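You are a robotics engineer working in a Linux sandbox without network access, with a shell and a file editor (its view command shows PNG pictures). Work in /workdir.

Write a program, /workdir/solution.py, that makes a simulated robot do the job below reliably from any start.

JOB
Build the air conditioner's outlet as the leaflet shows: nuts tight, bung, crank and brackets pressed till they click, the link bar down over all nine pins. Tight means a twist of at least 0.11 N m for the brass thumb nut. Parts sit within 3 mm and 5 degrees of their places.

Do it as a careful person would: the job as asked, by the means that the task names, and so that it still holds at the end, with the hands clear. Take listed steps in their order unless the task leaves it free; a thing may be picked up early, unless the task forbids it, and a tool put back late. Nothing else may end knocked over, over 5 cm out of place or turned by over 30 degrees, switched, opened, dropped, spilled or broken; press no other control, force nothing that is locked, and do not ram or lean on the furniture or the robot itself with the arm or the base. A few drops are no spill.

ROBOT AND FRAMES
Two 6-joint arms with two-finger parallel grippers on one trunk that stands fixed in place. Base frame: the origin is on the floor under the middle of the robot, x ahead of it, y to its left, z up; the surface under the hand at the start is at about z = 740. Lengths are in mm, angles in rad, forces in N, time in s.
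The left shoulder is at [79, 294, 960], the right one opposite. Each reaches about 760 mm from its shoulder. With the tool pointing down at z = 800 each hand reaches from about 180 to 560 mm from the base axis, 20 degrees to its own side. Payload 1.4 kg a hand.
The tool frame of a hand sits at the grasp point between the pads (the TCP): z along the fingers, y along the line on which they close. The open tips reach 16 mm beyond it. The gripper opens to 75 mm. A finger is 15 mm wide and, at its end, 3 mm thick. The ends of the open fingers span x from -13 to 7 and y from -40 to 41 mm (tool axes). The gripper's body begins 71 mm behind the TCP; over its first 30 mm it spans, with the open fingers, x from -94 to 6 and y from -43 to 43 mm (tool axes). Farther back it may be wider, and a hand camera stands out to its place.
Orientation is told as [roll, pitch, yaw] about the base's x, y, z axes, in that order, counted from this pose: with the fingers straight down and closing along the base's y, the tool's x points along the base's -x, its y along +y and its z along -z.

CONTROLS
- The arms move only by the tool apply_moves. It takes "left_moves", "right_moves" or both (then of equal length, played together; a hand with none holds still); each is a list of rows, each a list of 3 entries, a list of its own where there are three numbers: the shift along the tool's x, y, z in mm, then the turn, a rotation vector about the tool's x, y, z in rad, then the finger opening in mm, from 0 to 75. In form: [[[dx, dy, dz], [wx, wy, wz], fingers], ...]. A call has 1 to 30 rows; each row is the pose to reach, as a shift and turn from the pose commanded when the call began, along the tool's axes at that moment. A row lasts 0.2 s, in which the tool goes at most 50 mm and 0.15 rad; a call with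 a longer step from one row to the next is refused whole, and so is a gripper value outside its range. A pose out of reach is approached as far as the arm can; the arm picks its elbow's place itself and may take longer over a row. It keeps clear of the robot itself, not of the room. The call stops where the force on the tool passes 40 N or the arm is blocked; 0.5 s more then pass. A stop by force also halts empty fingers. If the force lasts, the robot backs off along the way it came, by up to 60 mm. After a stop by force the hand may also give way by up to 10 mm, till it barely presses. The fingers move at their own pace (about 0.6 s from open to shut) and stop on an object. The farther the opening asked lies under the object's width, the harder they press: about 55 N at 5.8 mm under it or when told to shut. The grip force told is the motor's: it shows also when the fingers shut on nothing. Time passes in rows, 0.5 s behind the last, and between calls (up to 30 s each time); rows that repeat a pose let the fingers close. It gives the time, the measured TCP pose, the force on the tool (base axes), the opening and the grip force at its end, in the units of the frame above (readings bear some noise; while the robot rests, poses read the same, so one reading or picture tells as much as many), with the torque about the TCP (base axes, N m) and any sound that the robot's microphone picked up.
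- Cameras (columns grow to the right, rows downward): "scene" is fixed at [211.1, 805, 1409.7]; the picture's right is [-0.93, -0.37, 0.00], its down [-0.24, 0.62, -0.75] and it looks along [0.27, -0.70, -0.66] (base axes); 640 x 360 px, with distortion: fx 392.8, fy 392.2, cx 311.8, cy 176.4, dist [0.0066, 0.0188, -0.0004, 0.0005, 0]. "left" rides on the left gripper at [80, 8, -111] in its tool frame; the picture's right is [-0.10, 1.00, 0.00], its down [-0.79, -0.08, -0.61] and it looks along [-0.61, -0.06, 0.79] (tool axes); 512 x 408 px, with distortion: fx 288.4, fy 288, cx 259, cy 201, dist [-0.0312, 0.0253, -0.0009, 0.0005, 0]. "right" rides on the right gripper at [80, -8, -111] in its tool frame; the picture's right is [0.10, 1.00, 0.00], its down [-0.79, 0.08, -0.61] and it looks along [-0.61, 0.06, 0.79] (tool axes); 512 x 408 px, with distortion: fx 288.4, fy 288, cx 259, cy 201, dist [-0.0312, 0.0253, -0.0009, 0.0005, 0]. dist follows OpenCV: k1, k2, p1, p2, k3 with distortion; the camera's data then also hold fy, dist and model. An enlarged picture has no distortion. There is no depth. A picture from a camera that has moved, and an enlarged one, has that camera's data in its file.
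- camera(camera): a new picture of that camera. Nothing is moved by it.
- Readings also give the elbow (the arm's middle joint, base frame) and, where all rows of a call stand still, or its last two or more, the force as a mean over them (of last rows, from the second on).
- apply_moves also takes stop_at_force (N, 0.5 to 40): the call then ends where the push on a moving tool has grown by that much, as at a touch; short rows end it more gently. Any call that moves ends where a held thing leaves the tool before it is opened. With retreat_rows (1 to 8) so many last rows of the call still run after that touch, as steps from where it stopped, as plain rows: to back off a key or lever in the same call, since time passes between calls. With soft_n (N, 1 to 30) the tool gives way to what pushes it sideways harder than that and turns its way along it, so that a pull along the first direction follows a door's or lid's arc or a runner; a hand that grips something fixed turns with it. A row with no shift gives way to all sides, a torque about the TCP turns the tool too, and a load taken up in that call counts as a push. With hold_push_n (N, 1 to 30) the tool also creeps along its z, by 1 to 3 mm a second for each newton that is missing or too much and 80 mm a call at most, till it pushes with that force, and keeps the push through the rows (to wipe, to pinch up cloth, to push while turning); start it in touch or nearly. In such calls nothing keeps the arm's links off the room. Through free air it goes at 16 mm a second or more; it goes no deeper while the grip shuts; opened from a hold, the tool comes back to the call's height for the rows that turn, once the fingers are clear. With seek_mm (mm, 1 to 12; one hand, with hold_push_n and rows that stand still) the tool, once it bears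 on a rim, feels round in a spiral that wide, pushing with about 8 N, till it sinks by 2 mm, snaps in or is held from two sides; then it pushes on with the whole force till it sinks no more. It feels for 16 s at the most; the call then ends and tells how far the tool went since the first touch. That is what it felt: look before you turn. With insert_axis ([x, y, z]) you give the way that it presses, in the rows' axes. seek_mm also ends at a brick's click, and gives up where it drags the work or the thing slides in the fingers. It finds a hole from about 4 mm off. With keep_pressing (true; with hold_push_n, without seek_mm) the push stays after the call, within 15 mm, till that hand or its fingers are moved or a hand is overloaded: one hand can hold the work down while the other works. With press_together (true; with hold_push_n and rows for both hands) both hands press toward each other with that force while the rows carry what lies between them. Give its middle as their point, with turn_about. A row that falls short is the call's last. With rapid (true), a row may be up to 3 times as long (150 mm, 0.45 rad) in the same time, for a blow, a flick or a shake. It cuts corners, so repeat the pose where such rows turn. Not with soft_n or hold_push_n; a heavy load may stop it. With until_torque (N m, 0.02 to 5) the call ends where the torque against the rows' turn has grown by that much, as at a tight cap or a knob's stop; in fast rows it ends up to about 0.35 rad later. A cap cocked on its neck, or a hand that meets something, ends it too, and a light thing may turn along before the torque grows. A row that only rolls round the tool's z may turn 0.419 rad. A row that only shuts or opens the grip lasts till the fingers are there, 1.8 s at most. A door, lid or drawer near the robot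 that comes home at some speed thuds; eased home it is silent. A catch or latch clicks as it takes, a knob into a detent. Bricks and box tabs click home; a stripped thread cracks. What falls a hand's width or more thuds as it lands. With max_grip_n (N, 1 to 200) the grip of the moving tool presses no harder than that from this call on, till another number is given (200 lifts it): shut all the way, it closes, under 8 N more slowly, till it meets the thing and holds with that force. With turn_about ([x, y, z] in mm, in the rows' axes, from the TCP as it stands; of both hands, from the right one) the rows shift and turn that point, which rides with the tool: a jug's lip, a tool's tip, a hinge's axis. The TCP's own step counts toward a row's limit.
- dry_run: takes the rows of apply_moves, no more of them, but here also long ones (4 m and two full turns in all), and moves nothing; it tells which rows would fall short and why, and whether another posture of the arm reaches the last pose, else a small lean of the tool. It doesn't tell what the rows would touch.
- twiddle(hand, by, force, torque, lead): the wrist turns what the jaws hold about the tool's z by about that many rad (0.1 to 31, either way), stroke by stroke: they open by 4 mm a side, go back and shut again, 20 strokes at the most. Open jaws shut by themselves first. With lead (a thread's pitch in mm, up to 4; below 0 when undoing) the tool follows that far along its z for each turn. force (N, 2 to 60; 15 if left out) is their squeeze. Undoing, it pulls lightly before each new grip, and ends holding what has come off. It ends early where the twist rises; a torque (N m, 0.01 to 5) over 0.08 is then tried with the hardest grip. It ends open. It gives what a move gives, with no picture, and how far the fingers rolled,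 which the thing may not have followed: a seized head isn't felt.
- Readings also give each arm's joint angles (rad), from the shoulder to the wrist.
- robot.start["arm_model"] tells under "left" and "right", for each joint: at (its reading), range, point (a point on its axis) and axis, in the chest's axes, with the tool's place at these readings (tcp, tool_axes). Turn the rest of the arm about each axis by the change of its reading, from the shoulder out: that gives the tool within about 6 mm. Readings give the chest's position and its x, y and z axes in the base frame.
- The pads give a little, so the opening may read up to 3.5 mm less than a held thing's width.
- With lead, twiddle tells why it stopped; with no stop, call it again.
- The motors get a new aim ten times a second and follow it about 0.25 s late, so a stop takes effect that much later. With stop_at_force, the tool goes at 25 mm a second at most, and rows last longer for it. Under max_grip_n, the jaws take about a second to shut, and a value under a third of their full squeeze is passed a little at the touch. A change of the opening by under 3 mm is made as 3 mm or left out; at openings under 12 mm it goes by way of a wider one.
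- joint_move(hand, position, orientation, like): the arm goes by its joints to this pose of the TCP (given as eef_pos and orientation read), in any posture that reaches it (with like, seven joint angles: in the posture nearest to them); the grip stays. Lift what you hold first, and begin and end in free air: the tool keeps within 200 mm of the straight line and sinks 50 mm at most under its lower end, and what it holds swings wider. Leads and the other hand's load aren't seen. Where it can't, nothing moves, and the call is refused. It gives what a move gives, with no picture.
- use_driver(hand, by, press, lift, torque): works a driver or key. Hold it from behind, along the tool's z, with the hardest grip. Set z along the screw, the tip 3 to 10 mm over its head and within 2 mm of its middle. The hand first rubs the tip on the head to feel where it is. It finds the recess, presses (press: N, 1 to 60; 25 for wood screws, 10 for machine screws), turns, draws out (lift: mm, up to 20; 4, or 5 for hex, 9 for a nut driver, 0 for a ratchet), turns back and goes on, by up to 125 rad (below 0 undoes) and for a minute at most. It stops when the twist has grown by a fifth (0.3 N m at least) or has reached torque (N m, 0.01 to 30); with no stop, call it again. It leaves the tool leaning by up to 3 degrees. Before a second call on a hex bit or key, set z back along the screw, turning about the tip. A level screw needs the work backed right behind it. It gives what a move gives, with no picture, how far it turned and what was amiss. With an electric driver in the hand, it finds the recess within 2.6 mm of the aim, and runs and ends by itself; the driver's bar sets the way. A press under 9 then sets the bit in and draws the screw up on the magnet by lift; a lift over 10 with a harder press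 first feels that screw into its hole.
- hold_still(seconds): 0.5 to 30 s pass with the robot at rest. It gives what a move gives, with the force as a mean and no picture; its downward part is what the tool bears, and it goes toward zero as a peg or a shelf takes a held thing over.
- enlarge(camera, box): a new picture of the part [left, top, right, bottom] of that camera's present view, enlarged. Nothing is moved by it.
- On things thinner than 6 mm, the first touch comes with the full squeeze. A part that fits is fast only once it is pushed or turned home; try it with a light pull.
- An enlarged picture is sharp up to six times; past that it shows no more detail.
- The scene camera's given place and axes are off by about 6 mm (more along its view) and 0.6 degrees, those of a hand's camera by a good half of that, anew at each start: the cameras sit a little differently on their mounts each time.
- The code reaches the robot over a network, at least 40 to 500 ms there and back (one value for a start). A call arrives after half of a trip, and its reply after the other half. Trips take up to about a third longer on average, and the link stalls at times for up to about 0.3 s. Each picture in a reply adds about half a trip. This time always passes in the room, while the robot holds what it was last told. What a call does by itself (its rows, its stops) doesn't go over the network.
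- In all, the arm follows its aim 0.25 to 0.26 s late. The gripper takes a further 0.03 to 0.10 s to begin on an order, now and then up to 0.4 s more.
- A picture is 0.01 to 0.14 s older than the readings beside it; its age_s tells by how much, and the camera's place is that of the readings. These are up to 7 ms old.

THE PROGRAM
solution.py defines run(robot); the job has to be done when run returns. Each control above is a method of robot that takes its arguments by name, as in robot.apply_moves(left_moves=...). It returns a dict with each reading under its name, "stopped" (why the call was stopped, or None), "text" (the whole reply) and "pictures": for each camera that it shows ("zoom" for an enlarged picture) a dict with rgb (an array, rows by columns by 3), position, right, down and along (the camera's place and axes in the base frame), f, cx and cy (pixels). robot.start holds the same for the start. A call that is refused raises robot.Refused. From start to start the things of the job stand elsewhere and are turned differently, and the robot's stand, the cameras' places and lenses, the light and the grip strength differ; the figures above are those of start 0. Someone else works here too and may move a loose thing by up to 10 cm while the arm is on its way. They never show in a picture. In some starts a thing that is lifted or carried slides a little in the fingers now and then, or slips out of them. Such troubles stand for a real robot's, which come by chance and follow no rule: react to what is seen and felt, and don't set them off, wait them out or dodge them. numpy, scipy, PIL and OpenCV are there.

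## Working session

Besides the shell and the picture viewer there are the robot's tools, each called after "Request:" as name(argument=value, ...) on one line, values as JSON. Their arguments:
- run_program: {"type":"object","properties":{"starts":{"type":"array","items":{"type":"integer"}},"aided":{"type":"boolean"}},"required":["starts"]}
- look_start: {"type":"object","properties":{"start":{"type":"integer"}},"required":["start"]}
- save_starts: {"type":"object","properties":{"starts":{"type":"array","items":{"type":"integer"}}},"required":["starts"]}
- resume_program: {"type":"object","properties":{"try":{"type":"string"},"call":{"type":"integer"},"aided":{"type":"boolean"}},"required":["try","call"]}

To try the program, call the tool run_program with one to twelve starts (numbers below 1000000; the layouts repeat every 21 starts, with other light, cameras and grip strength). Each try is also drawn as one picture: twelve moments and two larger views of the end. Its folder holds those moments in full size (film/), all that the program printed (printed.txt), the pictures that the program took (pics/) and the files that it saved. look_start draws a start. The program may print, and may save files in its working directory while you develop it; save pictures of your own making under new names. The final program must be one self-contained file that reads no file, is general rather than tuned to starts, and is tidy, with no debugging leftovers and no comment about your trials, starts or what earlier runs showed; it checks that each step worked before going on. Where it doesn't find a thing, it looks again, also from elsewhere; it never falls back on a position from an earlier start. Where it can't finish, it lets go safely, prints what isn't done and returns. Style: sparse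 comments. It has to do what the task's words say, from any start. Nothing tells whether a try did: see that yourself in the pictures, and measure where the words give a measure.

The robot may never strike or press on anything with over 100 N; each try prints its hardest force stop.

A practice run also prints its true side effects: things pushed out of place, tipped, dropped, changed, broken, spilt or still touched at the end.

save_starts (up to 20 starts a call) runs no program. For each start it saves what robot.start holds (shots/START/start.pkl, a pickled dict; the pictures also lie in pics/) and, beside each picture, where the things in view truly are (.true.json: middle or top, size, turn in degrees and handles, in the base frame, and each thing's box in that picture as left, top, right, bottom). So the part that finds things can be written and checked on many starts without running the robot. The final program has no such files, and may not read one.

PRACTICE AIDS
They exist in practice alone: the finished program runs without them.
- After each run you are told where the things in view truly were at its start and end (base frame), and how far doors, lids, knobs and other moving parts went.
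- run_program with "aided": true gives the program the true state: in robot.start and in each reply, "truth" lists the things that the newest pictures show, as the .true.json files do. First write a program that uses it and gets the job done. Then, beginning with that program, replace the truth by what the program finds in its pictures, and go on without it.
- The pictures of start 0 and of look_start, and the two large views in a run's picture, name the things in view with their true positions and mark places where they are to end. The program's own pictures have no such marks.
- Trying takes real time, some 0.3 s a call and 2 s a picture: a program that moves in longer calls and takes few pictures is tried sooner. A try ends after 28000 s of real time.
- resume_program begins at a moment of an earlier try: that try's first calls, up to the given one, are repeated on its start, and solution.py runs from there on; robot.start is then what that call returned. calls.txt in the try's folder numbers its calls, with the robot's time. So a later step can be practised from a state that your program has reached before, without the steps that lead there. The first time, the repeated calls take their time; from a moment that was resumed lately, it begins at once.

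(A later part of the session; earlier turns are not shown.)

Request:
run_program(starts=[131,137,132,133,143,144,145,146,147,148,149,150])

```text
start 131: the program ran to its end; ended at 2105 s after 1152 calls; force stops 0; side effects: none; picture: runs/043_start131/film.png
truly, at the start (base frame, mm): air outlet base middle [501.0, 59.0, 759.0], turned -96.0 degrees; vane middle [309.0, 457.0, 774.0], turned -47.0 degrees; vane middle [201.0, 201.0, 774.0], turned 0.0 degrees; vane middle [251.0, 260.0, 774.0], turned -79.0 degrees; vane middle [586.0, 436.0, 774.0], turned -81.0 degrees; vane middle [441.0, 462.0, 774.0], turned 143.0 degrees; vane middle [517.0, 362.0, 778.0], turned -90.0 degrees; vane middle [517.0, 318.0, 778.0], turned -90.0 degrees; swing motor middle [296.0, -328.0, 755.0], turned 31.0 degrees; link bar middle [252.0, 29.0, 763.0], turned -88.0 degrees; louvre middle [325.0, 32.0, 763.0], turned -88.0 degrees; drain bung middle [205.0, -94.0, 749.0], turned 86.0 degrees; brass thumb nut middle [588.0, -261.0, 747.0], turned -126.0 degrees; brass thumb nut middle [434.0, -314.0, 747.0], turned 134.0 degrees; louvre bracket middle [379.0, -170.0, 746.0], turned 110.0 degrees; louvre bracket middle [552.0, -335.0, 746.0], turned -138.0 degrees
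truly, at the end (base frame, mm): air outlet base middle [502.0, 58.0, 759.0], turned -96.0 degrees; vane middle [533.0, 241.0, 778.0], turned -97.0 degrees; vane middle [515.0, 82.0, 777.0], turned -97.0 degrees; vane middle [503.0, -38.0, 777.0], turned -97.0 degrees; vane middle [529.0, 200.0, 778.0], turned -97.0 degrees; vane middle [506.0, 2.0, 777.0], turned -97.0 degrees; vane middle [512.0, 42.0, 777.0], turned -96.0 degrees; vane middle [524.0, 161.0, 778.0], turned -97.0 degrees; vane middle [520.0, 121.0, 777.0], turned -97.0 degrees; swing motor middle [496.0, -100.0, 759.0], turned -96.0 degrees; link bar middle [533.0, 67.0, 805.0], turned -96.0 degrees; louvre middle [462.0, 60.0, 771.0], turned -96.0 degrees; drain bung middle [546.0, 73.0, 754.0], turned 170.0 degrees; brass thumb nut middle [500.0, -75.0, 770.0], turned 119.0 degrees; temperature rocker middle [353.0, -656.0, 752.0], turned -90.0 degrees; back shell middle [429.0, -562.0, 748.0], turned -93.0 degrees
again: the arm was stopped
again: the arm was stopped

start 137: the program ran to its end; ended at 2674 s after 1277 calls; force stops 0; side effects: none; picture: runs/043_start137/film.png
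truly, at the start (base frame, mm): air outlet base middle [470.0, 51.0, 759.0], turned -92.0 degrees; vane middle [249.0, 351.0, 778.0], turned -89.0 degrees; vane middle [372.0, 468.0, 774.0], turned -176.0 degrees; vane middle [568.0, 466.0, 774.0], turned -78.0 degrees; vane middle [268.0, 465.0, 774.0], turned 40.0 degrees; vane middle [409.0, 354.0, 778.0], turned -89.0 degrees; vane middle [582.0, 362.0, 774.0], turned -126.0 degrees; vane middle [575.0, 161.0, 774.0], turned -5.0 degrees; vane middle [320.0, 449.0, 774.0], turned -167.0 degrees; swing motor middle [219.0, -309.0, 755.0], turned -162.0 degrees; link bar middle [265.0, 35.0, 763.0], turned -89.0 degrees; louvre middle [338.0, 36.0, 763.0], turned -89.0 degrees; drain bung middle [213.0, -231.0, 749.0], turned 1.0 degrees; brass thumb nut middle [394.0, -350.0, 747.0], turned -176.0 degrees; brass thumb nut middle [208.0, -100.0, 747.0], turned -100.0 degrees; louvre bracket middle [608.0, -306.0, 746.0], turned 99.0 degrees
truly, at the end (base frame, mm): air outlet base middle [471.0, 50.0, 759.0], turned -92.0 degrees; vane middle [482.0, 35.0, 778.0], turned -93.0 degrees; vane middle [483.0, 75.0, 778.0], turned -93.0 degrees; vane middle [480.0, -5.0, 778.0], turned -94.0 degrees; vane middle [487.0, 155.0, 778.0], turned -94.0 degrees; vane middle [488.0, 195.0, 778.0], turned -93.0 degrees; vane middle [485.0, 115.0, 778.0], turned -93.0 degrees; vane middle [490.0, 235.0, 778.0], turned -93.0 degrees; link bar middle [502.0, 62.0, 805.0], turned -92.0 degrees; louvre middle [432.0, 49.0, 771.0], turned -92.0 degrees; drain bung middle [514.0, 69.0, 754.0], turned 43.0 degrees; louvre bracket middle [439.0, 247.0, 762.0], turned -93.0 degrees; fuse cap middle [300.0, 592.0, 759.0], turned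 -90.0 degrees; fuse block middle [296.0, 592.0, 745.0], turned -90.0 degrees; temperature rocker middle [353.0, -656.0, 752.0], turned -90.0 degrees; back shell middle [429.0, -562.0, 748.0], turned -93.0 degrees
again: the bracket has slipped out of the fingers

start 132: the program ran to its end; ended at 2011 s after 1127 calls; force stops 0; side effects: none; picture: runs/043_start132/film.png
truly, at the start (base frame, mm): air outlet base middle [503.0, -26.0, 759.0], turned -90.0 degrees; vane middle [261.0, 269.0, 774.0], turned 151.0 degrees; vane middle [313.0, 402.0, 774.0], turned 60.0 degrees; vane middle [433.0, 423.0, 774.0], turned -72.0 degrees; vane middle [518.0, 439.0, 774.0], turned 50.0 degrees; vane middle [498.0, 379.0, 774.0], turned 102.0 degrees; vane middle [611.0, 167.0, 774.0], turned 26.0 degrees; vane middle [626.0, -41.0, 774.0], turned -29.0 degrees; vane middle [607.0, 433.0, 774.0], turned 110.0 degrees; swing motor middle [627.0, -125.0, 755.0], turned 54.0 degrees; link bar middle [289.0, 17.0, 763.0], turned -89.0 degrees; louvre middle [362.0, 18.0, 763.0], turned -89.0 degrees; drain bung middle [304.0, -211.0, 749.0], turned -128.0 degrees; brass thumb nut middle [391.0, -251.0, 747.0], turned -124.0 degrees; brass thumb nut middle [385.0, -410.0, 747.0], turned 50.0 degrees; louvre bracket middle [642.0, -274.0, 746.0], turned 94.0 degrees
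truly, at the end (base frame, mm): air outlet base middle [503.0, -21.0, 759.0], turned -92.0 degrees; vane middle [518.0, 123.0, 777.0], turned -92.0 degrees; vane middle [511.0, -117.0, 777.0], turned -91.0 degrees; vane middle [520.0, 163.0, 777.0], turned -91.0 degrees; vane middle [513.0, -37.0, 777.0], turned -91.0 degrees; vane middle [512.0, -77.0, 777.0], turned -91.0 degrees; vane middle [516.0, 43.0, 777.0], turned -92.0 degrees; vane middle [517.0, 83.0, 777.0], turned -91.0 degrees; vane middle [515.0, 4.0, 777.0], turned -91.0 degrees; swing motor middle [510.0, -180.0, 759.0], turned -92.0 degrees; link bar middle [533.0, -8.0, 805.0], turned -92.0 degrees; louvre middle [463.0, -18.0, 771.0], turned -92.0 degrees; drain bung middle [545.0, -3.0, 754.0], turned 47.0 degrees; brass thumb nut middle [511.0, -154.0, 770.0], turned 52.0 degrees; brass thumb nut middle [510.0, -206.0, 770.0], turned -49.0 degrees; louvre bracket middle [470.0, 175.0, 762.0], turned 88.0 degrees
again: the vane does not get to its place as it is held
again: the louvre has slipped out of the fingers

start 133: the program ran to its end; ended at 152 s after 69 calls; force stops 0; side effects: none; picture: runs/043_start133/film.png
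truly, at the start (base frame, mm): air outlet base middle [568.0, -46.0, 759.0], turned -87.0 degrees; vane middle [404.0, 324.0, 774.0], turned 67.0 degrees; vane middle [667.0, 47.0, 774.0], turned -178.0 degrees; vane middle [457.0, 262.0, 778.0], turned -90.0 degrees; vane middle [313.0, -6.0, 774.0], turned 141.0 degrees; vane middle [689.0, 326.0, 774.0], turned -106.0 degrees; vane middle [295.0, 60.0, 774.0], turned 58.0 degrees; vane middle [576.0, 351.0, 774.0], turned 130.0 degrees; vane middle [617.0, 218.0, 778.0], turned -90.0 degrees; swing motor middle [309.0, -191.0, 755.0], turned 97.0 degrees; link bar middle [366.0, -50.0, 763.0], turned -90.0 degrees; louvre middle [439.0, -50.0, 763.0], turned -90.0 degrees; drain bung middle [445.0, -424.0, 749.0], turned 169.0 degrees; brass thumb nut middle [435.0, -279.0, 749.0], turned 178.0 degrees; brass thumb nut middle [685.0, -258.0, 747.0], turned -151.0 degrees; louvre bracket middle [322.0, -360.0, 746.0], turned 53.0 degrees
truly, at the end (base frame, mm): air outlet base middle [532.0, -45.0, 759.0], turned -86.0 degrees; vane middle [404.0, 324.0, 774.0], turned 67.0 degrees; vane middle [667.0, 47.0, 774.0], turned -178.0 degrees; vane middle [457.0, 262.0, 778.0], turned -90.0 degrees; vane middle [313.0, -6.0, 774.0], turned 141.0 degrees; vane middle [689.0, 326.0, 774.0], turned -106.0 degrees; vane middle [295.0, 60.0, 774.0], turned 58.0 degrees; vane middle [576.0, 351.0, 774.0], turned 130.0 degrees; vane middle [617.0, 218.0, 778.0], turned -90.0 degrees; swing motor middle [309.0, -191.0, 755.0], turned 97.0 degrees; link bar middle [358.0, -54.0, 763.0], turned -87.0 degrees; louvre middle [431.0, -50.0, 763.0], turned -87.0 degrees; drain bung middle [445.0, -424.0, 749.0], turned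 169.0 degrees; brass thumb nut middle [435.0, -279.0, 749.0], turned 178.0 degrees; brass thumb nut middle [685.0, -258.0, 747.0], turned -151.0 degrees; louvre bracket middle [322.0, -360.0, 746.0], turned 53.0 degrees
stopped: <lambda>() got an unexpected keyword argument 'doubted'
not done: bung
not done: motor
not done: nut
not done: nut
not done: crank
not done: vane
not done: vane
not done: vane
not done: vane
not done: vane
not done: vane
not done: vane
not done: vane
not done: link bar
not done: bracket
not done: bracket
not done: louvre

start 143: the program ran to its end; ended at 154 s after 69 calls; force stops 0; side effects: none; picture: runs/043_start143/film.png
truly, at the start (base frame, mm): air outlet base middle [576.0, 100.0, 759.0], turned -90.0 degrees; vane middle [312.0, 403.0, 774.0], turned 171.0 degrees; vane middle [509.0, 515.0, 774.0], turned -29.0 degrees; vane middle [318.0, 238.0, 774.0], turned 172.0 degrees; vane middle [466.0, 353.0, 778.0], turned -92.0 degrees; vane middle [409.0, 519.0, 774.0], turned 155.0 degrees; vane middle [668.0, 508.0, 774.0], turned -91.0 degrees; vane middle [739.0, 417.0, 774.0], turned -126.0 degrees; vane middle [326.0, 470.0, 774.0], turned 38.0 degrees; swing motor middle [489.0, -269.0, 755.0], turned -154.0 degrees; link bar middle [376.0, 96.0, 763.0], turned -88.0 degrees; louvre middle [449.0, 98.0, 763.0], turned -88.0 degrees; drain bung middle [694.0, -271.0, 749.0], turned -155.0 degrees; brass thumb nut middle [424.0, -236.0, 762.0], turned -87.0 degrees; brass thumb nut middle [671.0, -118.0, 747.0], turned 21.0 degrees; louvre bracket middle [327.0, -152.0, 746.0], turned -21.0 degrees
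truly, at the end (base frame, mm): air outlet base middle [555.0, 99.0, 759.0], turned -89.0 degrees; vane middle [312.0, 403.0, 774.0], turned 171.0 degrees; vane middle [509.0, 515.0, 774.0], turned -29.0 degrees; vane middle [318.0, 238.0, 774.0], turned 172.0 degrees; vane middle [466.0, 353.0, 778.0], turned -92.0 degrees; vane middle [409.0, 519.0, 774.0], turned 155.0 degrees; vane middle [668.0, 508.0, 774.0], turned -91.0 degrees; vane middle [739.0, 417.0, 774.0], turned -126.0 degrees; vane middle [326.0, 470.0, 774.0], turned 38.0 degrees; swing motor middle [489.0, -269.0, 755.0], turned -154.0 degrees; link bar middle [376.0, 96.0, 763.0], turned -88.0 degrees; louvre middle [449.0, 98.0, 763.0], turned -88.0 degrees; drain bung middle [694.0, -271.0, 749.0], turned -155.0 degrees; brass thumb nut middle [424.0, -236.0, 762.0], turned -87.0 degrees; brass thumb nut middle [671.0, -118.0, 747.0], turned 21.0 degrees; louvre bracket middle [327.0, -152.0, 746.0], turned -21.0 degrees
stopped: <lambda>() got an unexpected keyword argument 'doubted'
not done: bung
not done: motor
not done: nut
not done: nut
not done: crank
not done: vane
not done: vane
not done: vane
not done: vane
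not done: vane
not done: vane
not done: vane
not done: vane
not done: link bar
not done: bracket
not done: bracket
not done: louvre

start 144: the program ran to its end; ended at 2144 s after 1113 calls; force stops 0; side effects: none; picture: runs/043_start144/film.png
truly, at the start (base frame, mm): air outlet base middle [476.0, 100.0, 759.0], turned -90.0 degrees; vane middle [298.0, 408.0, 778.0], turned -94.0 degrees; vane middle [294.0, 364.0, 778.0], turned -94.0 degrees; vane middle [667.0, 516.0, 774.0], turned 65.0 degrees; vane middle [228.0, 292.0, 774.0], turned 8.0 degrees; vane middle [574.0, 245.0, 774.0], turned -37.0 degrees; vane middle [227.0, 442.0, 774.0], turned -28.0 degrees; vane middle [430.0, 502.0, 774.0], turned 33.0 degrees; vane middle [342.0, 500.0, 774.0], turned -140.0 degrees; swing motor middle [373.0, -288.0, 755.0], turned 178.0 degrees; link bar middle [266.0, 100.0, 763.0], turned -90.0 degrees; louvre middle [339.0, 100.0, 763.0], turned -90.0 degrees; drain bung middle [215.0, 78.0, 749.0], turned 73.0 degrees; brass thumb nut middle [314.0, -286.0, 747.0], turned 133.0 degrees; brass thumb nut middle [386.0, -67.0, 747.0], turned 125.0 degrees; louvre bracket middle [488.0, -278.0, 746.0], turned 178.0 degrees
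truly, at the end (base frame, mm): air outlet base middle [476.0, 101.0, 759.0], turned -91.0 degrees; vane middle [489.0, 246.0, 778.0], turned -92.0 degrees; vane middle [488.0, 205.0, 778.0], turned -92.0 degrees; vane middle [487.0, 126.0, 778.0], turned -92.0 degrees; vane middle [487.0, 85.0, 778.0], turned -91.0 degrees; vane middle [488.0, 166.0, 778.0], turned -92.0 degrees; vane middle [486.0, 46.0, 778.0], turned -92.0 degrees; vane middle [490.0, 286.0, 778.0], turned -92.0 degrees; vane middle [486.0, 5.0, 778.0], turned -92.0 degrees; swing motor middle [486.0, -58.0, 759.0], turned -91.0 degrees; link bar middle [506.0, 113.0, 805.0], turned -91.0 degrees; louvre middle [437.0, 99.0, 771.0], turned -91.0 degrees; drain bung middle [518.0, 120.0, 754.0], turned -16.0 degrees; brass thumb nut middle [486.0, -83.0, 770.0], turned 53.0 degrees; brass thumb nut middle [487.0, -31.0, 770.0], turned 32.0 degrees; louvre bracket middle [434.0, -94.0, 762.0], turned -91.0 degrees

start 145: the program ran to its end; ended at 2452 s after 1182 calls; force stops 0; side effects: none; picture: runs/043_start145/film.png
truly, at the start (base frame, mm): air outlet base middle [521.0, 31.0, 759.0], turned -87.0 degrees; vane middle [305.0, 504.0, 774.0], turned 51.0 degrees; vane middle [480.0, 460.0, 774.0], turned -105.0 degrees; vane middle [394.0, 342.0, 778.0], turned -89.0 degrees; vane middle [395.0, 298.0, 778.0], turned -89.0 degrees; vane middle [599.0, 467.0, 774.0], turned 132.0 degrees; vane middle [259.0, 219.0, 774.0], turned 44.0 degrees; vane middle [642.0, 229.0, 774.0], turned -160.0 degrees; vane middle [408.0, 417.0, 774.0], turned 100.0 degrees; swing motor middle [398.0, -364.0, 755.0], turned -118.0 degrees; link bar middle [316.0, 25.0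, 763.0], turned -89.0 degrees; louvre middle [389.0, 26.0, 763.0], turned -89.0 degrees; drain bung middle [497.0, -248.0, 752.0], turned -90.0 degrees; brass thumb nut middle [569.0, -325.0, 747.0], turned 112.0 degrees; brass thumb nut middle [265.0, -325.0, 747.0], turned -165.0 degrees; louvre bracket middle [648.0, -13.0, 746.0], turned 82.0 degrees
truly, at the end (base frame, mm): air outlet base middle [520.0, 30.0, 759.0], turned -87.0 degrees; vane middle [534.0, -25.0, 777.0], turned -89.0 degrees; vane middle [523.0, 215.0, 777.0], turned -90.0 degrees; vane middle [524.0, 175.0, 777.0], turned -89.0 degrees; vane middle [526.0, 135.0, 777.0], turned -89.0 degrees; vane middle [530.0, 56.0, 777.0], turned -89.0 degrees; vane middle [535.0, -65.0, 777.0], turned -88.0 degrees; vane middle [528.0, 95.0, 777.0], turned -89.0 degrees; vane middle [532.0, 15.0, 777.0], turned -88.0 degrees; swing motor middle [540.0, -128.0, 759.0], turned -87.0 degrees; link bar middle [550.0, 43.0, 805.0], turned -87.0 degrees; louvre middle [481.0, 26.0, 771.0], turned -87.0 degrees; drain bung middle [561.0, 52.0, 754.0], turned 33.0 degrees; brass thumb nut middle [539.0, -101.0, 770.0], turned 119.0 degrees; brass thumb nut middle [542.0, -153.0, 770.0], turned 53.0 degrees; louvre bracket middle [472.0, 223.0, 762.0], turned 92.0 degrees

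start 146: the program ran to its end; ended at 2386 s after 1192 calls; force stops 0; side effects: none; picture: runs/043_start146/film.png
truly, at the start (base frame, mm): air outlet base middle [526.0, 100.0, 759.0], turned -90.0 degrees; vane middle [417.0, 486.0, 774.0], turned 76.0 degrees; vane middle [313.0, 513.0, 774.0], turned -88.0 degrees; vane middle [485.0, 330.0, 774.0], turned 91.0 degrees; vane middle [407.0, 368.0, 778.0], turned -90.0 degrees; vane middle [680.0, 425.0, 774.0], turned -12.0 degrees; vane middle [626.0, 492.0, 774.0], turned -90.0 degrees; vane middle [301.0, 323.0, 774.0], turned -96.0 degrees; vane middle [618.0, 293.0, 774.0], turned -4.0 degrees; swing motor middle [470.0, -309.0, 755.0], turned 85.0 degrees; link bar middle [325.0, 113.0, 763.0], turned -93.0 degrees; louvre middle [398.0, 109.0, 763.0], turned -93.0 degrees; drain bung middle [611.0, -217.0, 748.0], turned 74.0 degrees; brass thumb nut middle [371.0, -237.0, 747.0], turned -33.0 degrees; brass thumb nut middle [320.0, -110.0, 747.0], turned -37.0 degrees; louvre bracket middle [628.0, -13.0, 746.0], turned 50.0 degrees
truly, at the end (base frame, mm): air outlet base middle [519.0, 101.0, 759.0], turned -92.0 degrees; vane middle [530.0, 86.0, 777.0], turned -92.0 degrees; vane middle [536.0, 285.0, 777.0], turned -92.0 degrees; vane middle [529.0, 45.0, 777.0], turned -92.0 degrees; vane middle [534.0, 205.0, 778.0], turned -92.0 degrees; vane middle [532.0, 126.0, 778.0], turned -93.0 degrees; vane middle [528.0, 6.0, 778.0], turned -92.0 degrees; vane middle [535.0, 245.0, 777.0], turned -92.0 degrees; vane middle [533.0, 165.0, 777.0], turned -92.0 degrees; swing motor middle [528.0, -58.0, 759.0], turned -92.0 degrees; link bar middle [550.0, 112.0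, 805.0], turned -92.0 degrees; louvre middle [480.0, 101.0, 771.0], turned 88.0 degrees; drain bung middle [562.0, 119.0, 754.0], turned 132.0 degrees; brass thumb nut middle [526.0, -84.0, 770.0], turned -171.0 degrees; brass thumb nut middle [528.0, -32.0, 770.0], turned 134.0 degrees; louvre bracket middle [486.0, 297.0, 762.0], turned 88.0 degrees
again: the motor is not where it seemed to be

start 147: the program ran to its end; ended at 2592 s after 1170 calls; force stops 0; side effects: none; picture: runs/043_start147/film.png
truly, at the start (base frame, mm): air outlet base middle [519.0, 47.0, 759.0], turned -87.0 degrees; vane middle [681.0, 449.0, 774.0], turned 61.0 degrees; vane middle [334.0, 307.0, 778.0], turned -87.0 degrees; vane middle [277.0, 450.0, 774.0], turned 156.0 degrees; vane middle [384.0, 418.0, 774.0], turned -97.0 degrees; vane middle [476.0, 422.0, 774.0], turned 94.0 degrees; vane middle [270.0, 368.0, 774.0], turned 17.0 degrees; vane middle [572.0, 362.0, 778.0], turned -87.0 degrees; vane middle [729.0, 205.0, 774.0], turned 142.0 degrees; swing motor middle [297.0, -333.0, 755.0], turned -46.0 degrees; link bar middle [306.0, 65.0, 763.0], turned -94.0 degrees; louvre middle [378.0, 60.0, 763.0], turned -94.0 degrees; drain bung middle [480.0, -324.0, 749.0], turned 137.0 degrees; brass thumb nut middle [250.0, 75.0, 747.0], turned -150.0 degrees; brass thumb nut middle [623.0, -145.0, 747.0], turned 91.0 degrees; louvre bracket middle [607.0, -339.0, 746.0], turned 165.0 degrees
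truly, at the end (base frame, mm): air outlet base middle [518.0, 46.0, 759.0], turned -88.0 degrees; vane middle [528.0, 72.0, 778.0], turned -87.0 degrees; vane middle [523.0, 192.0, 778.0], turned -88.0 degrees; vane middle [530.0, 32.0, 778.0], turned -86.0 degrees; vane middle [521.0, 232.0, 778.0], turned -88.0 degrees; vane middle [531.0, -8.0, 778.0], turned -88.0 degrees; vane middle [533.0, -48.0, 778.0], turned -88.0 degrees; vane middle [524.0, 152.0, 778.0], turned -88.0 degrees; vane middle [526.0, 112.0, 778.0], turned -88.0 degrees; swing motor middle [538.0, -112.0, 759.0], turned -87.0 degrees; link bar middle [548.0, 61.0, 805.0], turned -88.0 degrees; louvre middle [479.0, 42.0, 771.0], turned -88.0 degrees; drain bung middle [559.0, 68.0, 754.0], turned 3.0 degrees; brass thumb nut middle [539.0, -137.0, 770.0], turned 57.0 degrees; brass thumb nut middle [537.0, -85.0, 771.0], turned 74.0 degrees; louvre bracket middle [487.0, -150.0, 762.0], turned -87.0 degrees

start 148: the program ran to its end; ended at 1980 s after 1094 calls; force stops 0; side effects: none; picture: runs/043_start148/film.png
truly, at the start (base frame, mm): air outlet base middle [476.0, 100.0, 759.0], turned -90.0 degrees; vane middle [197.0, 376.0, 774.0], turned 48.0 degrees; vane middle [263.0, 511.0, 774.0], turned -168.0 degrees; vane middle [408.0, 532.0, 774.0], turned -53.0 degrees; vane middle [593.0, 266.0, 774.0], turned 128.0 degrees; vane middle [473.0, 544.0, 774.0], turned -166.0 degrees; vane middle [325.0, 531.0, 774.0], turned 13.0 degrees; vane middle [612.0, 365.0, 774.0], turned -116.0 degrees; vane middle [518.0, 378.0, 778.0], turned -90.0 degrees; swing motor middle [591.0, -148.0, 755.0], turned -120.0 degrees; link bar middle [283.0, 107.0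, 763.0], turned -88.0 degrees; louvre middle [356.0, 109.0, 763.0], turned -88.0 degrees; drain bung middle [399.0, -277.0, 749.0], turned -98.0 degrees; brass thumb nut middle [481.0, -186.0, 762.0], turned 169.0 degrees; brass thumb nut middle [311.0, -156.0, 762.0], turned -171.0 degrees; louvre bracket middle [302.0, -291.0, 746.0], turned 61.0 degrees
truly, at the end (base frame, mm): air outlet base middle [475.0, 103.0, 759.0], turned -91.0 degrees; vane middle [486.0, 127.0, 778.0], turned -91.0 degrees; vane middle [486.0, 87.0, 778.0], turned -91.0 degrees; vane middle [485.0, 8.0, 778.0], turned -92.0 degrees; vane middle [486.0, 167.0, 778.0], turned -91.0 degrees; vane middle [488.0, 287.0, 778.0], turned -91.0 degrees; vane middle [485.0, 48.0, 778.0], turned -92.0 degrees; vane middle [487.0, 247.0, 778.0], turned -91.0 degrees; vane middle [487.0, 208.0, 778.0], turned -92.0 degrees; swing motor middle [486.0, -56.0, 759.0], turned -90.0 degrees; link bar middle [505.0, 115.0, 805.0], turned -91.0 degrees; louvre middle [436.0, 101.0, 771.0], turned -91.0 degrees; drain bung middle [517.0, 122.0, 754.0], turned -161.0 degrees; brass thumb nut middle [486.0, -30.0, 770.0], turned 86.0 degrees; louvre bracket middle [438.0, 298.0, 762.0], turned -90.0 degrees; crank middle [494.0, -56.0, 788.0], turned -90.0 degrees
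again: the nut is not where it seemed to be

start 149: the program ran to its end; ended at 174 s after 69 calls; force stops 0; side effects: none; picture: runs/043_start149/film.png
truly, at the start (base frame, mm): air outlet base middle [692.0, 9.0, 759.0], turned -88.0 degrees; vane middle [386.0, 426.0, 774.0], turned 165.0 degrees; vane middle [525.0, 424.0, 774.0], turned -178.0 degrees; vane middle [507.0, 312.0, 778.0], turned -90.0 degrees; vane middle [376.0, 169.0, 774.0], turned -1.0 degrees; vane middle [588.0, 457.0, 774.0], turned -145.0 degrees; vane middle [587.0, 268.0, 778.0], turned -90.0 degrees; vane middle [736.0, 374.0, 774.0], turned -29.0 degrees; vane middle [600.0, 390.0, 774.0], turned -94.0 degrees; swing motor middle [371.0, -322.0, 755.0], turned -103.0 degrees; link bar middle [446.0, 32.0, 763.0], turned -99.0 degrees; louvre middle [518.0, 20.0, 763.0], turned -99.0 degrees; drain bung middle [370.0, -388.0, 749.0], turned 72.0 degrees; brass thumb nut middle [711.0, -373.0, 747.0], turned -154.0 degrees; brass thumb nut middle [427.0, -233.0, 747.0], turned 8.0 degrees; louvre bracket middle [753.0, -269.0, 746.0], turned 0.0 degrees
truly, at the end (base frame, mm): air outlet base middle [613.0, 6.0, 759.0], turned -92.0 degrees; vane middle [386.0, 426.0, 774.0], turned 165.0 degrees; vane middle [525.0, 424.0, 774.0], turned -178.0 degrees; vane middle [507.0, 312.0, 778.0], turned -90.0 degrees; vane middle [376.0, 169.0, 774.0], turned -1.0 degrees; vane middle [588.0, 457.0, 774.0], turned -145.0 degrees; vane middle [587.0, 268.0, 778.0], turned -90.0 degrees; vane middle [736.0, 374.0, 774.0], turned -29.0 degrees; vane middle [600.0, 390.0, 774.0], turned -94.0 degrees; swing motor middle [371.0, -322.0, 755.0], turned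 -103.0 degrees; link bar middle [435.0, 28.0, 763.0], turned -95.0 degrees; louvre middle [508.0, 22.0, 763.0], turned -95.0 degrees; drain bung middle [370.0, -388.0, 749.0], turned 72.0 degrees; brass thumb nut middle [711.0, -373.0, 747.0], turned -154.0 degrees; brass thumb nut middle [427.0, -233.0, 747.0], turned 8.0 degrees; louvre bracket middle [753.0, -269.0, 746.0], turned 0.0 degrees
stopped: <lambda>() got an unexpected keyword argument 'doubted'
not done: bung
not done: motor
not done: nut
not done: nut
not done: crank
not done: vane
not done: vane
not done: vane
not done: vane
not done: vane
not done: vane
not done: vane
not done: vane
not done: link bar
not done: bracket
not done: bracket
not done: louvre

start 150: the program ran to its end; ended at 154 s after 68 calls; force stops 0; side effects: none; picture: runs/043_start150/film.png
truly, at the start (base frame, mm): air outlet base middle [575.0, -40.0, 759.0], turned -94.0 degrees; vane middle [292.0, 194.0, 774.0], turned -140.0 degrees; vane middle [755.0, 256.0, 774.0], turned -5.0 degrees; vane middle [706.0, 58.0, 774.0], turned 5.0 degrees; vane middle [377.0, 409.0, 774.0], turned 122.0 degrees; vane middle [442.0, 355.0, 774.0], turned 31.0 degrees; vane middle [706.0, 130.0, 774.0], turned 138.0 degrees; vane middle [510.0, 352.0, 774.0], turned -61.0 degrees; swing motor middle [704.0, -170.0, 755.0], turned -70.0 degrees; link bar middle [366.0, -50.0, 763.0], turned -90.0 degrees; louvre middle [439.0, -50.0, 763.0], turned -90.0 degrees; drain bung middle [356.0, -435.0, 749.0], turned 20.0 degrees; brass thumb nut middle [329.0, -150.0, 747.0], turned -83.0 degrees; brass thumb nut middle [507.0, -401.0, 749.0], turned 1.0 degrees; louvre bracket middle [782.0, -372.0, 746.0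], turned -141.0 degrees; louvre bracket middle [483.0, -442.0, 746.0], turned -148.0 degrees
truly, at the end (base frame, mm): air outlet base middle [546.0, -39.0, 759.0], turned -95.0 degrees; vane middle [292.0, 194.0, 774.0], turned -140.0 degrees; vane middle [313.0, 90.0, 774.0], turned 6.0 degrees; vane middle [755.0, 256.0, 774.0], turned -5.0 degrees; vane middle [706.0, 58.0, 774.0], turned 5.0 degrees; vane middle [377.0, 409.0, 774.0], turned 122.0 degrees; vane middle [442.0, 355.0, 774.0], turned 31.0 degrees; vane middle [706.0, 130.0, 774.0], turned 138.0 degrees; vane middle [510.0, 352.0, 774.0], turned -61.0 degrees; swing motor middle [704.0, -170.0, 755.0], turned -70.0 degrees; link bar middle [363.0, -49.0, 763.0], turned -91.0 degrees; louvre middle [436.0, -50.0, 763.0], turned -91.0 degrees; drain bung middle [356.0, -435.0, 749.0], turned 20.0 degrees; brass thumb nut middle [329.0, -150.0, 747.0], turned -83.0 degrees; brass thumb nut middle [507.0, -401.0, 749.0], turned 1.0 degrees; louvre bracket middle [782.0, -372.0, 746.0], turned -141.0 degrees
stopped: <lambda>() got an unexpected keyword argument 'doubted'
not done: bung
not done: motor
not done: nut
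not done: nut
not done: crank
not done: vane
not done: vane
not done: vane
not done: vane
not done: vane
not done: vane
not done: vane
not done: vane
not done: link bar
not done: bracket
not done: bracket
not done: louvre
```

```bash
cd /workdir; grep -n "def _wrap" -A12 src/dbg.py; for s in 131 132 137 146 148; do echo "== $s"; grep -n -E "PRINT|^ *!|EXP" runs/043_start$s/out.txt | grep -v -i "snap" | cut -c1-220 | head -12; done; sort /tmp/sv2.txt | grep -E "start(13[89]|14[0-2])" | cut -c1-200
```

```text
12:def _wrap(cls,name,before=None,after=None):
13-    f=getattr(cls,name)
14-    def g(*a,**k):
15-        if before: before(*a,**k)
16-        r=f(*a,**k)
17-        if after: after(r,*a,**k)
18-        return r
19-    setattr(cls,name,g)
20-def _note(r,arm,reply):
21-    _N['t']=reply['time']; _N['call']+=reply is not arm.robot.start
22-    ex=[l[:150] for l in reply['text'].split('\n') if not l.startswith(('left_','right_','chest','time','left joints','right joints','stops so far','picture','Picture')) and reply is not arm.robot.start]
23-    if ex or _N.get('press'): say('    !',arm.hand[0],'F',arm.force,'M',np.array(reply[arm.hand+'_ft_torque']).round(2).tolist(),'z%.1f'%arm.pose()[2,3],'w',arm.width,*ex)
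24-_wrap(Arm,'note',None,_note)
== 131
825:1480 c785 PRINT again: the arm was stopped
836:1498 c795 PRINT again: the arm was stopped
== 132
706:1244 c654 PRINT again: the vane does not get to its place as it is held
1234:1890 c1065 PRINT again: the louvre has slipped out of the fingers
== 137
1274:2325 c1123 PRINT again: the bracket has slipped out of the fingers
== 146
151: 315 c139 PRINT again: the motor is not where it seemed to be
== 148
303: 599 c295 PRINT again: the nut is not where it seemed to be
12 042_start138 le[-141 -22 -93]0.93 lr[-214 -17 -93]0.91 rk[-168 -20 -93]0.94 vk[-140 270 0]0.84 pk[-138 -316 0]0.82 lt[91 0 -91]0.92  strange 2386
13 042_start139 le[-118 35 -90]0.94 lr[-191 35 -90]0.84 rk[-145 35 -90]0.85 vk[-53 305 0]0.91 pk[-55 -282 0]0.95 lt[187 56 -95]0.93  strange 4060
14 042_start140 le[-137 0 -89]0.94 lr[-210 0 -89]0.83 rk[-164 0 -89]0.87 vk[-44 279 2]0.81 pk[-14 -286 -1]0.89 lt[178 5 -91]0.94  strange 3123
15 042_start141 le[-120 0 -92]0.94 lr[-193 2 -92]0.92 rk[-147 0 -92]0.86 vk[-108 281 -2]0.83 pk[-76 -296 0]0.86 lt[160 59 -98]0.92  strange 3814
16 042_start142 le[-126 0 -90]0.95 lr[-199 0 -90]0.87 rk[-153 0 -90]0.88 vk[-67 270 0]0.79 pk[-66 -316 0]0.95 lt[163 -83 -92]0.92  strange 3145
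```

```bash
cd /workdir; sed -n 812,850p runs/043_start131/out.txt | cut -c1-240; echo; sed -n 1225,1262p runs/043_start132/out.txt | cut -c1-200
```

```text
1459 c775    misfit [0.3 0.2]
1459 c775 FITTED vane base [498.8  61.  739.7] y-96 t0
1459 c775 FIT vane [-25.  13.   5.] cpu163
1467 c777       trim [0.5 1.9 0.6] 0.2
1467 c778     v275 see vane block 0.99/53 s2 [-0.8 -0.7  0.  -0.   0.1 -0.2] 
1467 c779     v276 see vane 0.80/108 s1 [-0.   0.   1.2  0.2  0.4  0. ] 
1467 c779   examine vane True [195.2 203.8 740. ] y1 t0 w1.28
1467 c779  carry vane left w46.5 cost5.2 from [194.1 202.1 787.5] y-179 t10 to [512.8  85.9 792.2] y84 t10 base
1475 c781       trim [-1.2 -1.  -0.9] 0.2
1475 c782     v277 see vane 0.00/0 s0 [ 0.  0.  0.  0. -0.  0.] BAD
1478 c783       trim [ 0.1 -0.3 -0.5] 0.1
1478 c784     v278 see vane 0.00/0 s0 [ 0.  0.  0.  0. -0.  0.] BAD
1480 c785     ! l F [0.6 1.3 1.6] M [0.0, 0.02, -0.02] z796.4 w 60.0 left hand out of reach, approached as far as the arm can: row 8 (row 8: the arm would meet the robot's body; short by 5.0 mm and 0.0 rad)
1480 c785 PRINT again: the arm was stopped
1485 c787       trim [0.8 0.5 0.3] 0.4
1485 c788     v279 see vane block 1.00/53 s2 [-0.9 -1.1 -0.1 -0.1  0.1 -0.2] 
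1485 c789     v280 see vane 0.82/107 s0 [ 0.1 -0.   0.5  0.2  0.5  0. ] 
1485 c789   examine vane True [194.8 203.7 740. ] y1 t0 w1.30
1485 c789  carry vane left w46.5 cost6.2 from [193.7 202.  787.5] y-179 t10 to [512.8  86.  792.1] y84 t10 base
1493 c791       trim [-0.4  0.1  0.2] 0.2
1493 c792     v281 see vane 0.00/0 s0 [ 0.  0.  0. -0. -0. -0.] BAD
1496 c793       trim [-0.4 -0.4  0.1] 0.3
1496 c794     v282 see vane 0.00/0 s0 [ 0.  0.  0. -0. -0. -0.] BAD
1498 c795     ! l F [-0.3  0.2  0.9] M [0.0, 0.01, 0.02] z797.5 w 60.0 left hand out of reach, approached as far as the arm can: row 8 (row 8: the arm would meet the robot's body; short by 5.0 mm and 0.0 rad)
1498 c795 PRINT again: the arm was stopped
1503 c797       trim [ 0.1 -0.1 -1.3] 0.5
1503 c798     v283 see vane block 1.00/52 s1 [-0.7 -0.5  0.2  0.   0.  -0.1] 
1503 c799     v284 see vane 0.86/106 s0 [ 0.1 -0.1  0.4  0.2  0.4  0. ] 
1503 c799   examine vane True [195.8 203.1 740. ] y1 t0 w1.30
1503 c799  carry vane left w46.5 cost6.2 from [195.9 201.5 783.5] y-179 t0 to [512.6  84.8 788.2] y84 t0 base
1512 c801       trim [ 0.9 -0.5  0.5] 0.2
1512 c802     v285 see vane 0.78/67 s0 [ 0.   0.3 -0.5  0.2 -0.2 -0.1] 
1515 c803       trim [-0.4 -0.1 -0.1] 0.2
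1515 c804     v286 see vane 0.85/13 s0 [ 0.1  0.3  0.1 -0.2  0.2 -0. ] 
1519 c806     v287 see vane 0.00/0 s0 [ 0.  0.  0.  0.  0. -0.] BAD
1524 c810     v288 held vane 0.68/110 s0 [-0.1  0.1 -0.1  0.   0.2  0. ] 
1524 c810  picked inhand [-0.3  0.  -0.4 -0.1  0.   0.1]
1524 c810  place w 45.4 56.1
1531 c812       trim [-1.3  0.9 -1.4] 0.3

1865 c1054     v390 see louvre 0.98/115 s1 [-0.5 -1.4 -0.5  0.1 -0.2 -0.1] 
1865 c1054  carry louvre left w42.0 cost3.9 from [360.1  29.3 773.6] y91 t10 to [459.5 -10.5 779.7] y89 t10 base
1879 c1056       trim [0.2 0.5 0.1] 0.2
1879 c1057     v391 see louvre 1.00/87 s1 [ 0.  -0.2  0.7 -0.1  0.2  0. ] 
1882 c1058       trim [-0.5  0.7  0.3] 0.2
1882 c1059     v392 see louvre 1.00/87 s0 [ 0.2 -0.1  0.1 -0.  -0.   0. ] 
1884 c1061     v393 see louvre 1.00/87 s0 [ 0.1 -0.2  0.2 -0.1 -0.  -0. ] 
1888 c1064     ! l F [-0.3 -0.6 -2.9] M [-0.04, -0.03, 0.0] z788.4 w 0.0 stopped in row 1 (left hand): the held thing left the tool; the commanded pose is now the measured one
1888 c1064   forget louvre [360.5  17.9 774.9] y91 t1
1890 c1065 PRINT again: the louvre has slipped out of the fingers
1890 c1065  search louvre
1894 c1067       trim [ 0.2 -0.6 -0.5] 0.3
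1894 c1068     v394 see base 0.98/123 s1 [-1.   0.2 -0.4  0.   0.1  0. ] 
1900 c1069       trim [-1.7  0.2  1. ] 0.4
1906 c1071       trim [ 0.9 -1.2 -1.4] 0.3
1906 c1072     v395 see base 1.00/95 s6 [ 1.6 -1.9  0.9 -0.1 -0.2 -0.3] 
1906 c1072     v395 see louvre 0.90/105 s0 [ 0.6 -0.5 -1.1 -0.1 -0.9 -0.1] 
1910 c1074       trim [ 0.  -1.5 -1.2] 0.3
1910 c1075  sort_out [362.7 -76.8 759. ] y91 t2
1910 c1075  sorted False [361.4   3.2 759. ] y91 t2
1910 c1075     v396 see louvre 0.98/57 s10 [ 0.  15.7 -0.2  0.   0.3 -0. ] 
1916 c1077       trim [ 0.6  0.3 -0.6] 0.1
1916 c1078  sort_out [361.4  18.2 758.7] y91 t2
1916 c1078  sorted True [361.4  18.2 758.7] y91 t2
1916 c1078     v397 see louvre 1.00/113 s1 [ 0.9 -0.6  0.  -0.1 -0.  -0.1] 
1916 c1078  carry louvre right w42.0 cost4.0 from [361.4  20.7 772.1] y-89 t15 to [459.  -19.8 779.6] y-91 t15 base
1932 c1080       trim [ 1.4  0.2 -0.6] 0.4
1932 c1081     v398 see louvre 1.00/86 s5 [0.6 0.5 2.  0.1 0.2 0. ] 
1935 c1082       trim [ 0.5 -0.7  0.1] 0.2
1935 c1083     v399 see louvre 1.00/88 s8 [-1.   0.2  0.7 -0.   0.2  0.1] 
1937 c1085     v400 see louvre 1.00/102 s1 [-0.5  0.  -0.1 -0.   0.1  0.1] 
1942 c1089     v401 held louvre 1.00/83 s0 [-0.   0.  -0.  -0.  -0.1  0. ] 
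1942 c1089  picked inhand [-0.2  0.  -0.6 -0.1 -0.2 -0.1]
1942 c1089  place w 40.9 53.0
1945 c1091       trim [-0.1 -1.3 -1.7] 0.1
1945 c1092     v402 see link bar 0.87/108 s4 [-0.1  3.6 -0.5  0.1 -0.4  0.2] 
1945 c1092     v402 see base 0.51/4 s0 [ 0.4  0.   0.1  0.  -0.   0. ] BAD
1945 c1093     v403 see link bar 0.91/112 s1 [ 0.1  0.7 -0.3  0.1 -0.6  0. ] 
```

```bash
cd /workdir; cat src/arm.py
```

```text
# ---------------------------------------------------------------- one arm

STIFFNESS = vec(300, 420, 380, 14, 13, 10.2)
SCATTER = np.diag((vec(0.6, 0.6, 0.9, 0.25, 0.25, 0.25) * MM_DEG) ** 2)
PLAY, NEAR_ENOUGH = 0.0025, 0.0007


class Arm:
    """Moves one hand to true poses and takes its pictures.

    The first joint has play: read and sent tell where its link stands, and its motor is led by that much."""

    def __init__(self, robot, hand, belief):
        self.robot, self.hand, self.belief = robot, hand, belief
        self.clicked = self.dropped = False
        self.link = read_joints(hand, robot.start)[0]
        self.note(robot.start)
        self.sent, self.lead, self.doubt = self.read, self.ahead, 2 * SCATTER
        self.opening = 75.0
        self.held = None

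    def note(self, reply):
        self.reply = reply
        self.clicked |= 'snap' in reply['text']
        self.dropped |= 'left the tool' in reply['text']
        read, self.q = read_pose(self.hand, reply), read_joints(self.hand, reply)
        motor = joints(self.hand, read)[0]
        self.q[0] = self.link = np.clip(self.link, motor - PLAY, motor + PLAY)
        self.ahead = motor - self.link
        self.read = self.spun(read, -self.ahead)
        self.width = reply[self.hand + '_opening']
        self.force = vec(*reply[self.hand + '_force'])

    def spun(self, T, angle):
        return about(root(self.hand), vec(0, 0, 0, 0, 0, angle)) @ T

    def pose(self):
        return self.read @ self.belief.error(self.hand, self.q)

    def aim(self, T):
        """The pose to command so that the hand truly comes to T."""
        q = self.q
        for _ in range(4):
            R = T @ inv(self.belief.error(self.hand, q))
            q = joints(self.hand, R)
        return forward(self.hand, q)

    def play(self, poses, opening=None, **how):
        """Commands these poses, a row each; says whether the hand got through them."""
        if opening is not None:
            self.opening = float(min(max(opening, 0), 75))
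        poses = [T for A, B in zip([self.sent] + poses, poses) for T in between(A, B, 45, 0.14)]
        for chunk in (poses[i:i + 30] for i in range(0, len(poses), 30)):
            origin, steps, link = self.spun(self.sent, self.lead), [], self.link
            self.lead = 0.0
            for T, turn in zip(chunk, joints(self.hand, np.array(chunk))[:, 0]):
                if abs(turn - link) > NEAR_ENOUGH:
                    if (turn - link) * self.lead < 0:
                        self.link = link
                    self.lead, link = math.copysign(PLAY, turn - link), turn
                steps.append(log(inv(origin) @ self.spun(T, self.lead)))
            for a, b in zip(steps, steps[1:]):
                turn = np.linalg.norm(b[3:])
                if turn > 2 and a[3:] @ b[3:] < 0:
                    b[3:] *= 1 - 2 * math.pi / turn
            rows = [[s[:3].tolist(), s[3:].tolist(), self.opening] for s in steps]
            self.note(self.robot.apply_moves(**{self.hand + '_moves': rows}, **how))
            if self.reply['stopped'] or 'out of reach' in self.reply['text']:
                self.sent, self.lead, self.doubt = self.read, self.ahead, 4 * SCATTER
                return not self.reply['stopped'] and gap(self.read, chunk[-1])[0] < 3
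            J = carried(np.eye(3), self.sent[:3, 3], chunk[-1][:3, 3])
            self.sent, self.doubt = chunk[-1], J @ self.doubt @ J.T + 0.02 * SCATTER
        return True

    def trim(self):
        """Rows count from the last command, which isn't told; a hand at rest in free air shows it."""
        read = self.spun(self.read, self.ahead - self.lead)
        miss = np.concatenate([(read - self.sent)[:3, 3], log(read @ inv(self.sent))[3:]])
        if miss @ np.linalg.solve(self.doubt + SCATTER, miss) > 50:
            self.doubt = self.doubt + np.outer(miss, miss)
        gain = self.doubt @ np.linalg.inv(self.doubt + SCATTER)
        self.sent = about(self.sent[:3, 3], gain @ miss) @ self.sent
        self.doubt = self.doubt - gain @ self.doubt

    def stir(self, T, rows):
        """Rows that barely move: the motors close in on their aim only while it changes."""
        return [raised(T, 0.1 * (i % 2)) for i in range(rows, 0, -1)][1:] + [T] if rows else []

    def line(self, T, step=25.0, stir=0, opening=None, **how):
        B = self.aim(T)
        return self.play(between(self.sent, B, step, step / 150) + self.stir(B, stir), opening, **how)

    def swing(self, qs, stir=0, opening=None):
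        """Goes by the joints through the postures qs."""
        poses, qa = [], joints(self.hand, self.sent)
        for qb in qs:
            tenths = [forward(self.hand, q) for q in np.linspace(qa, qb, 11)]
            far, turn = np.max([gap(a, b) for a, b in zip(tenths, tenths[1:])], 0)
            n = int(max(far / 4.0, turn / 0.0135)) + 1
            poses += [forward(self.hand, qa + (qb - qa) * (i + 1) / n) for i in range(n)]
            qa = qb
        return not poses or self.play(poses + self.stir(poses[-1], stir), opening)

    def fingers(self, opening, rows=1, **how):
        return self.play([self.sent] * rows, opening, **how)

    def leverage(self, q, point):
        """The joints' torques for a push of one newton straight down at the point."""
        _, points, axes = joint_lines(self.hand, q)
        return -np.cross(axes, point - points)[:, 2] / 1000

    def press(self, point, most, travel):
        """Pushes straight down at the point, ever harder, till a snap is heard. Joints and links give
        way aslant, so each joint is led on by as much as it will yield."""
        rest, flex = self.sent, self.belief.flex(self.hand)
        torque = self.leverage(joints(self.hand, rest), point)
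        local = apply(inv(self.pose()), point)
        drive, sunk, push = 0.0, 0.0, max(self.force[2], 0)

        def lean(wanted):
            nonlocal drive, push
            drive += 0.6 * (wanted - push)
            ok = self.swing([joints(self.hand, raised(rest, -sunk)) + torque * (drive / STIFFNESS + wanted * flex)])
            push = max(self.force[2], 0)
            return ok

        for _ in range(30):
            if self.clicked or push > most or not lean(min(push + 6, most + 2)):
                break
            true = forward(self.hand, joints(self.hand, self.read) - torque * push * flex)
            sunk = np.clip(apply(rest, local)[2] - apply(true, local)[2], 0, travel)
        if not self.reply['stopped']:
            for _ in range(6):
                if push > 3.5:
                    lean(max(push - 15, 0) * 0.8)
        return self.clicked

    def sees(self, p):
        local = apply(inv(self.pose() @ self.belief.mount(self.hand)), p)
        return 60 < local[2] < 260 and (np.abs(local[:2]) < vec(0.65, 0.5) * local[2]).all()

    def look(self, points=None, most=5.0):
        """A picture; with points, one enlarged as far as they all stay in it."""
        zoom = 1.0
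        if points is not None:
            local = apply(inv(self.pose() @ self.belief.mount(self.hand)), points)
            uv = np.clip(local[:, :2] / np.maximum(local[:, 2:], 20) * self.lens[0] + self.lens[1], 0, self.lens[2])
            zoom = min(most, (self.lens[2] / (np.ptp(uv, axis=0) + 1)).min())
        if zoom < 1.25:
            picture = self.robot.camera(camera=self.hand)['pictures'][self.hand]
        else:
            half = self.lens[2] / 2 / zoom
            middle = np.clip((uv.min(0) + uv.max(0)) / 2, half, self.lens[2] - half)
            box = np.concatenate([middle - half, middle + half]).tolist()
            picture = self.robot.enlarge(camera=self.hand, box=box)['pictures']['zoom']
        view = View(picture, self.belief.mount(self.hand))
        view.hand, view.q, view.read, view.opening, view.load = self.hand, self.q, self.read, self.width, self.held
        view.blocked = silhouette(gripper_solids(self.width), view, np.eye(4), 2 + zoom)
        self.belief.move_to(self.hand, self.q)
        view.T = self.belief.camera(view)
        return view

    @property
    def lens(self):
        picture = self.robot.start['pictures'][self.hand]
        return picture['f'], vec(picture['cx'], picture['cy']), vec(*picture['rgb'].shape[1::-1])
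```

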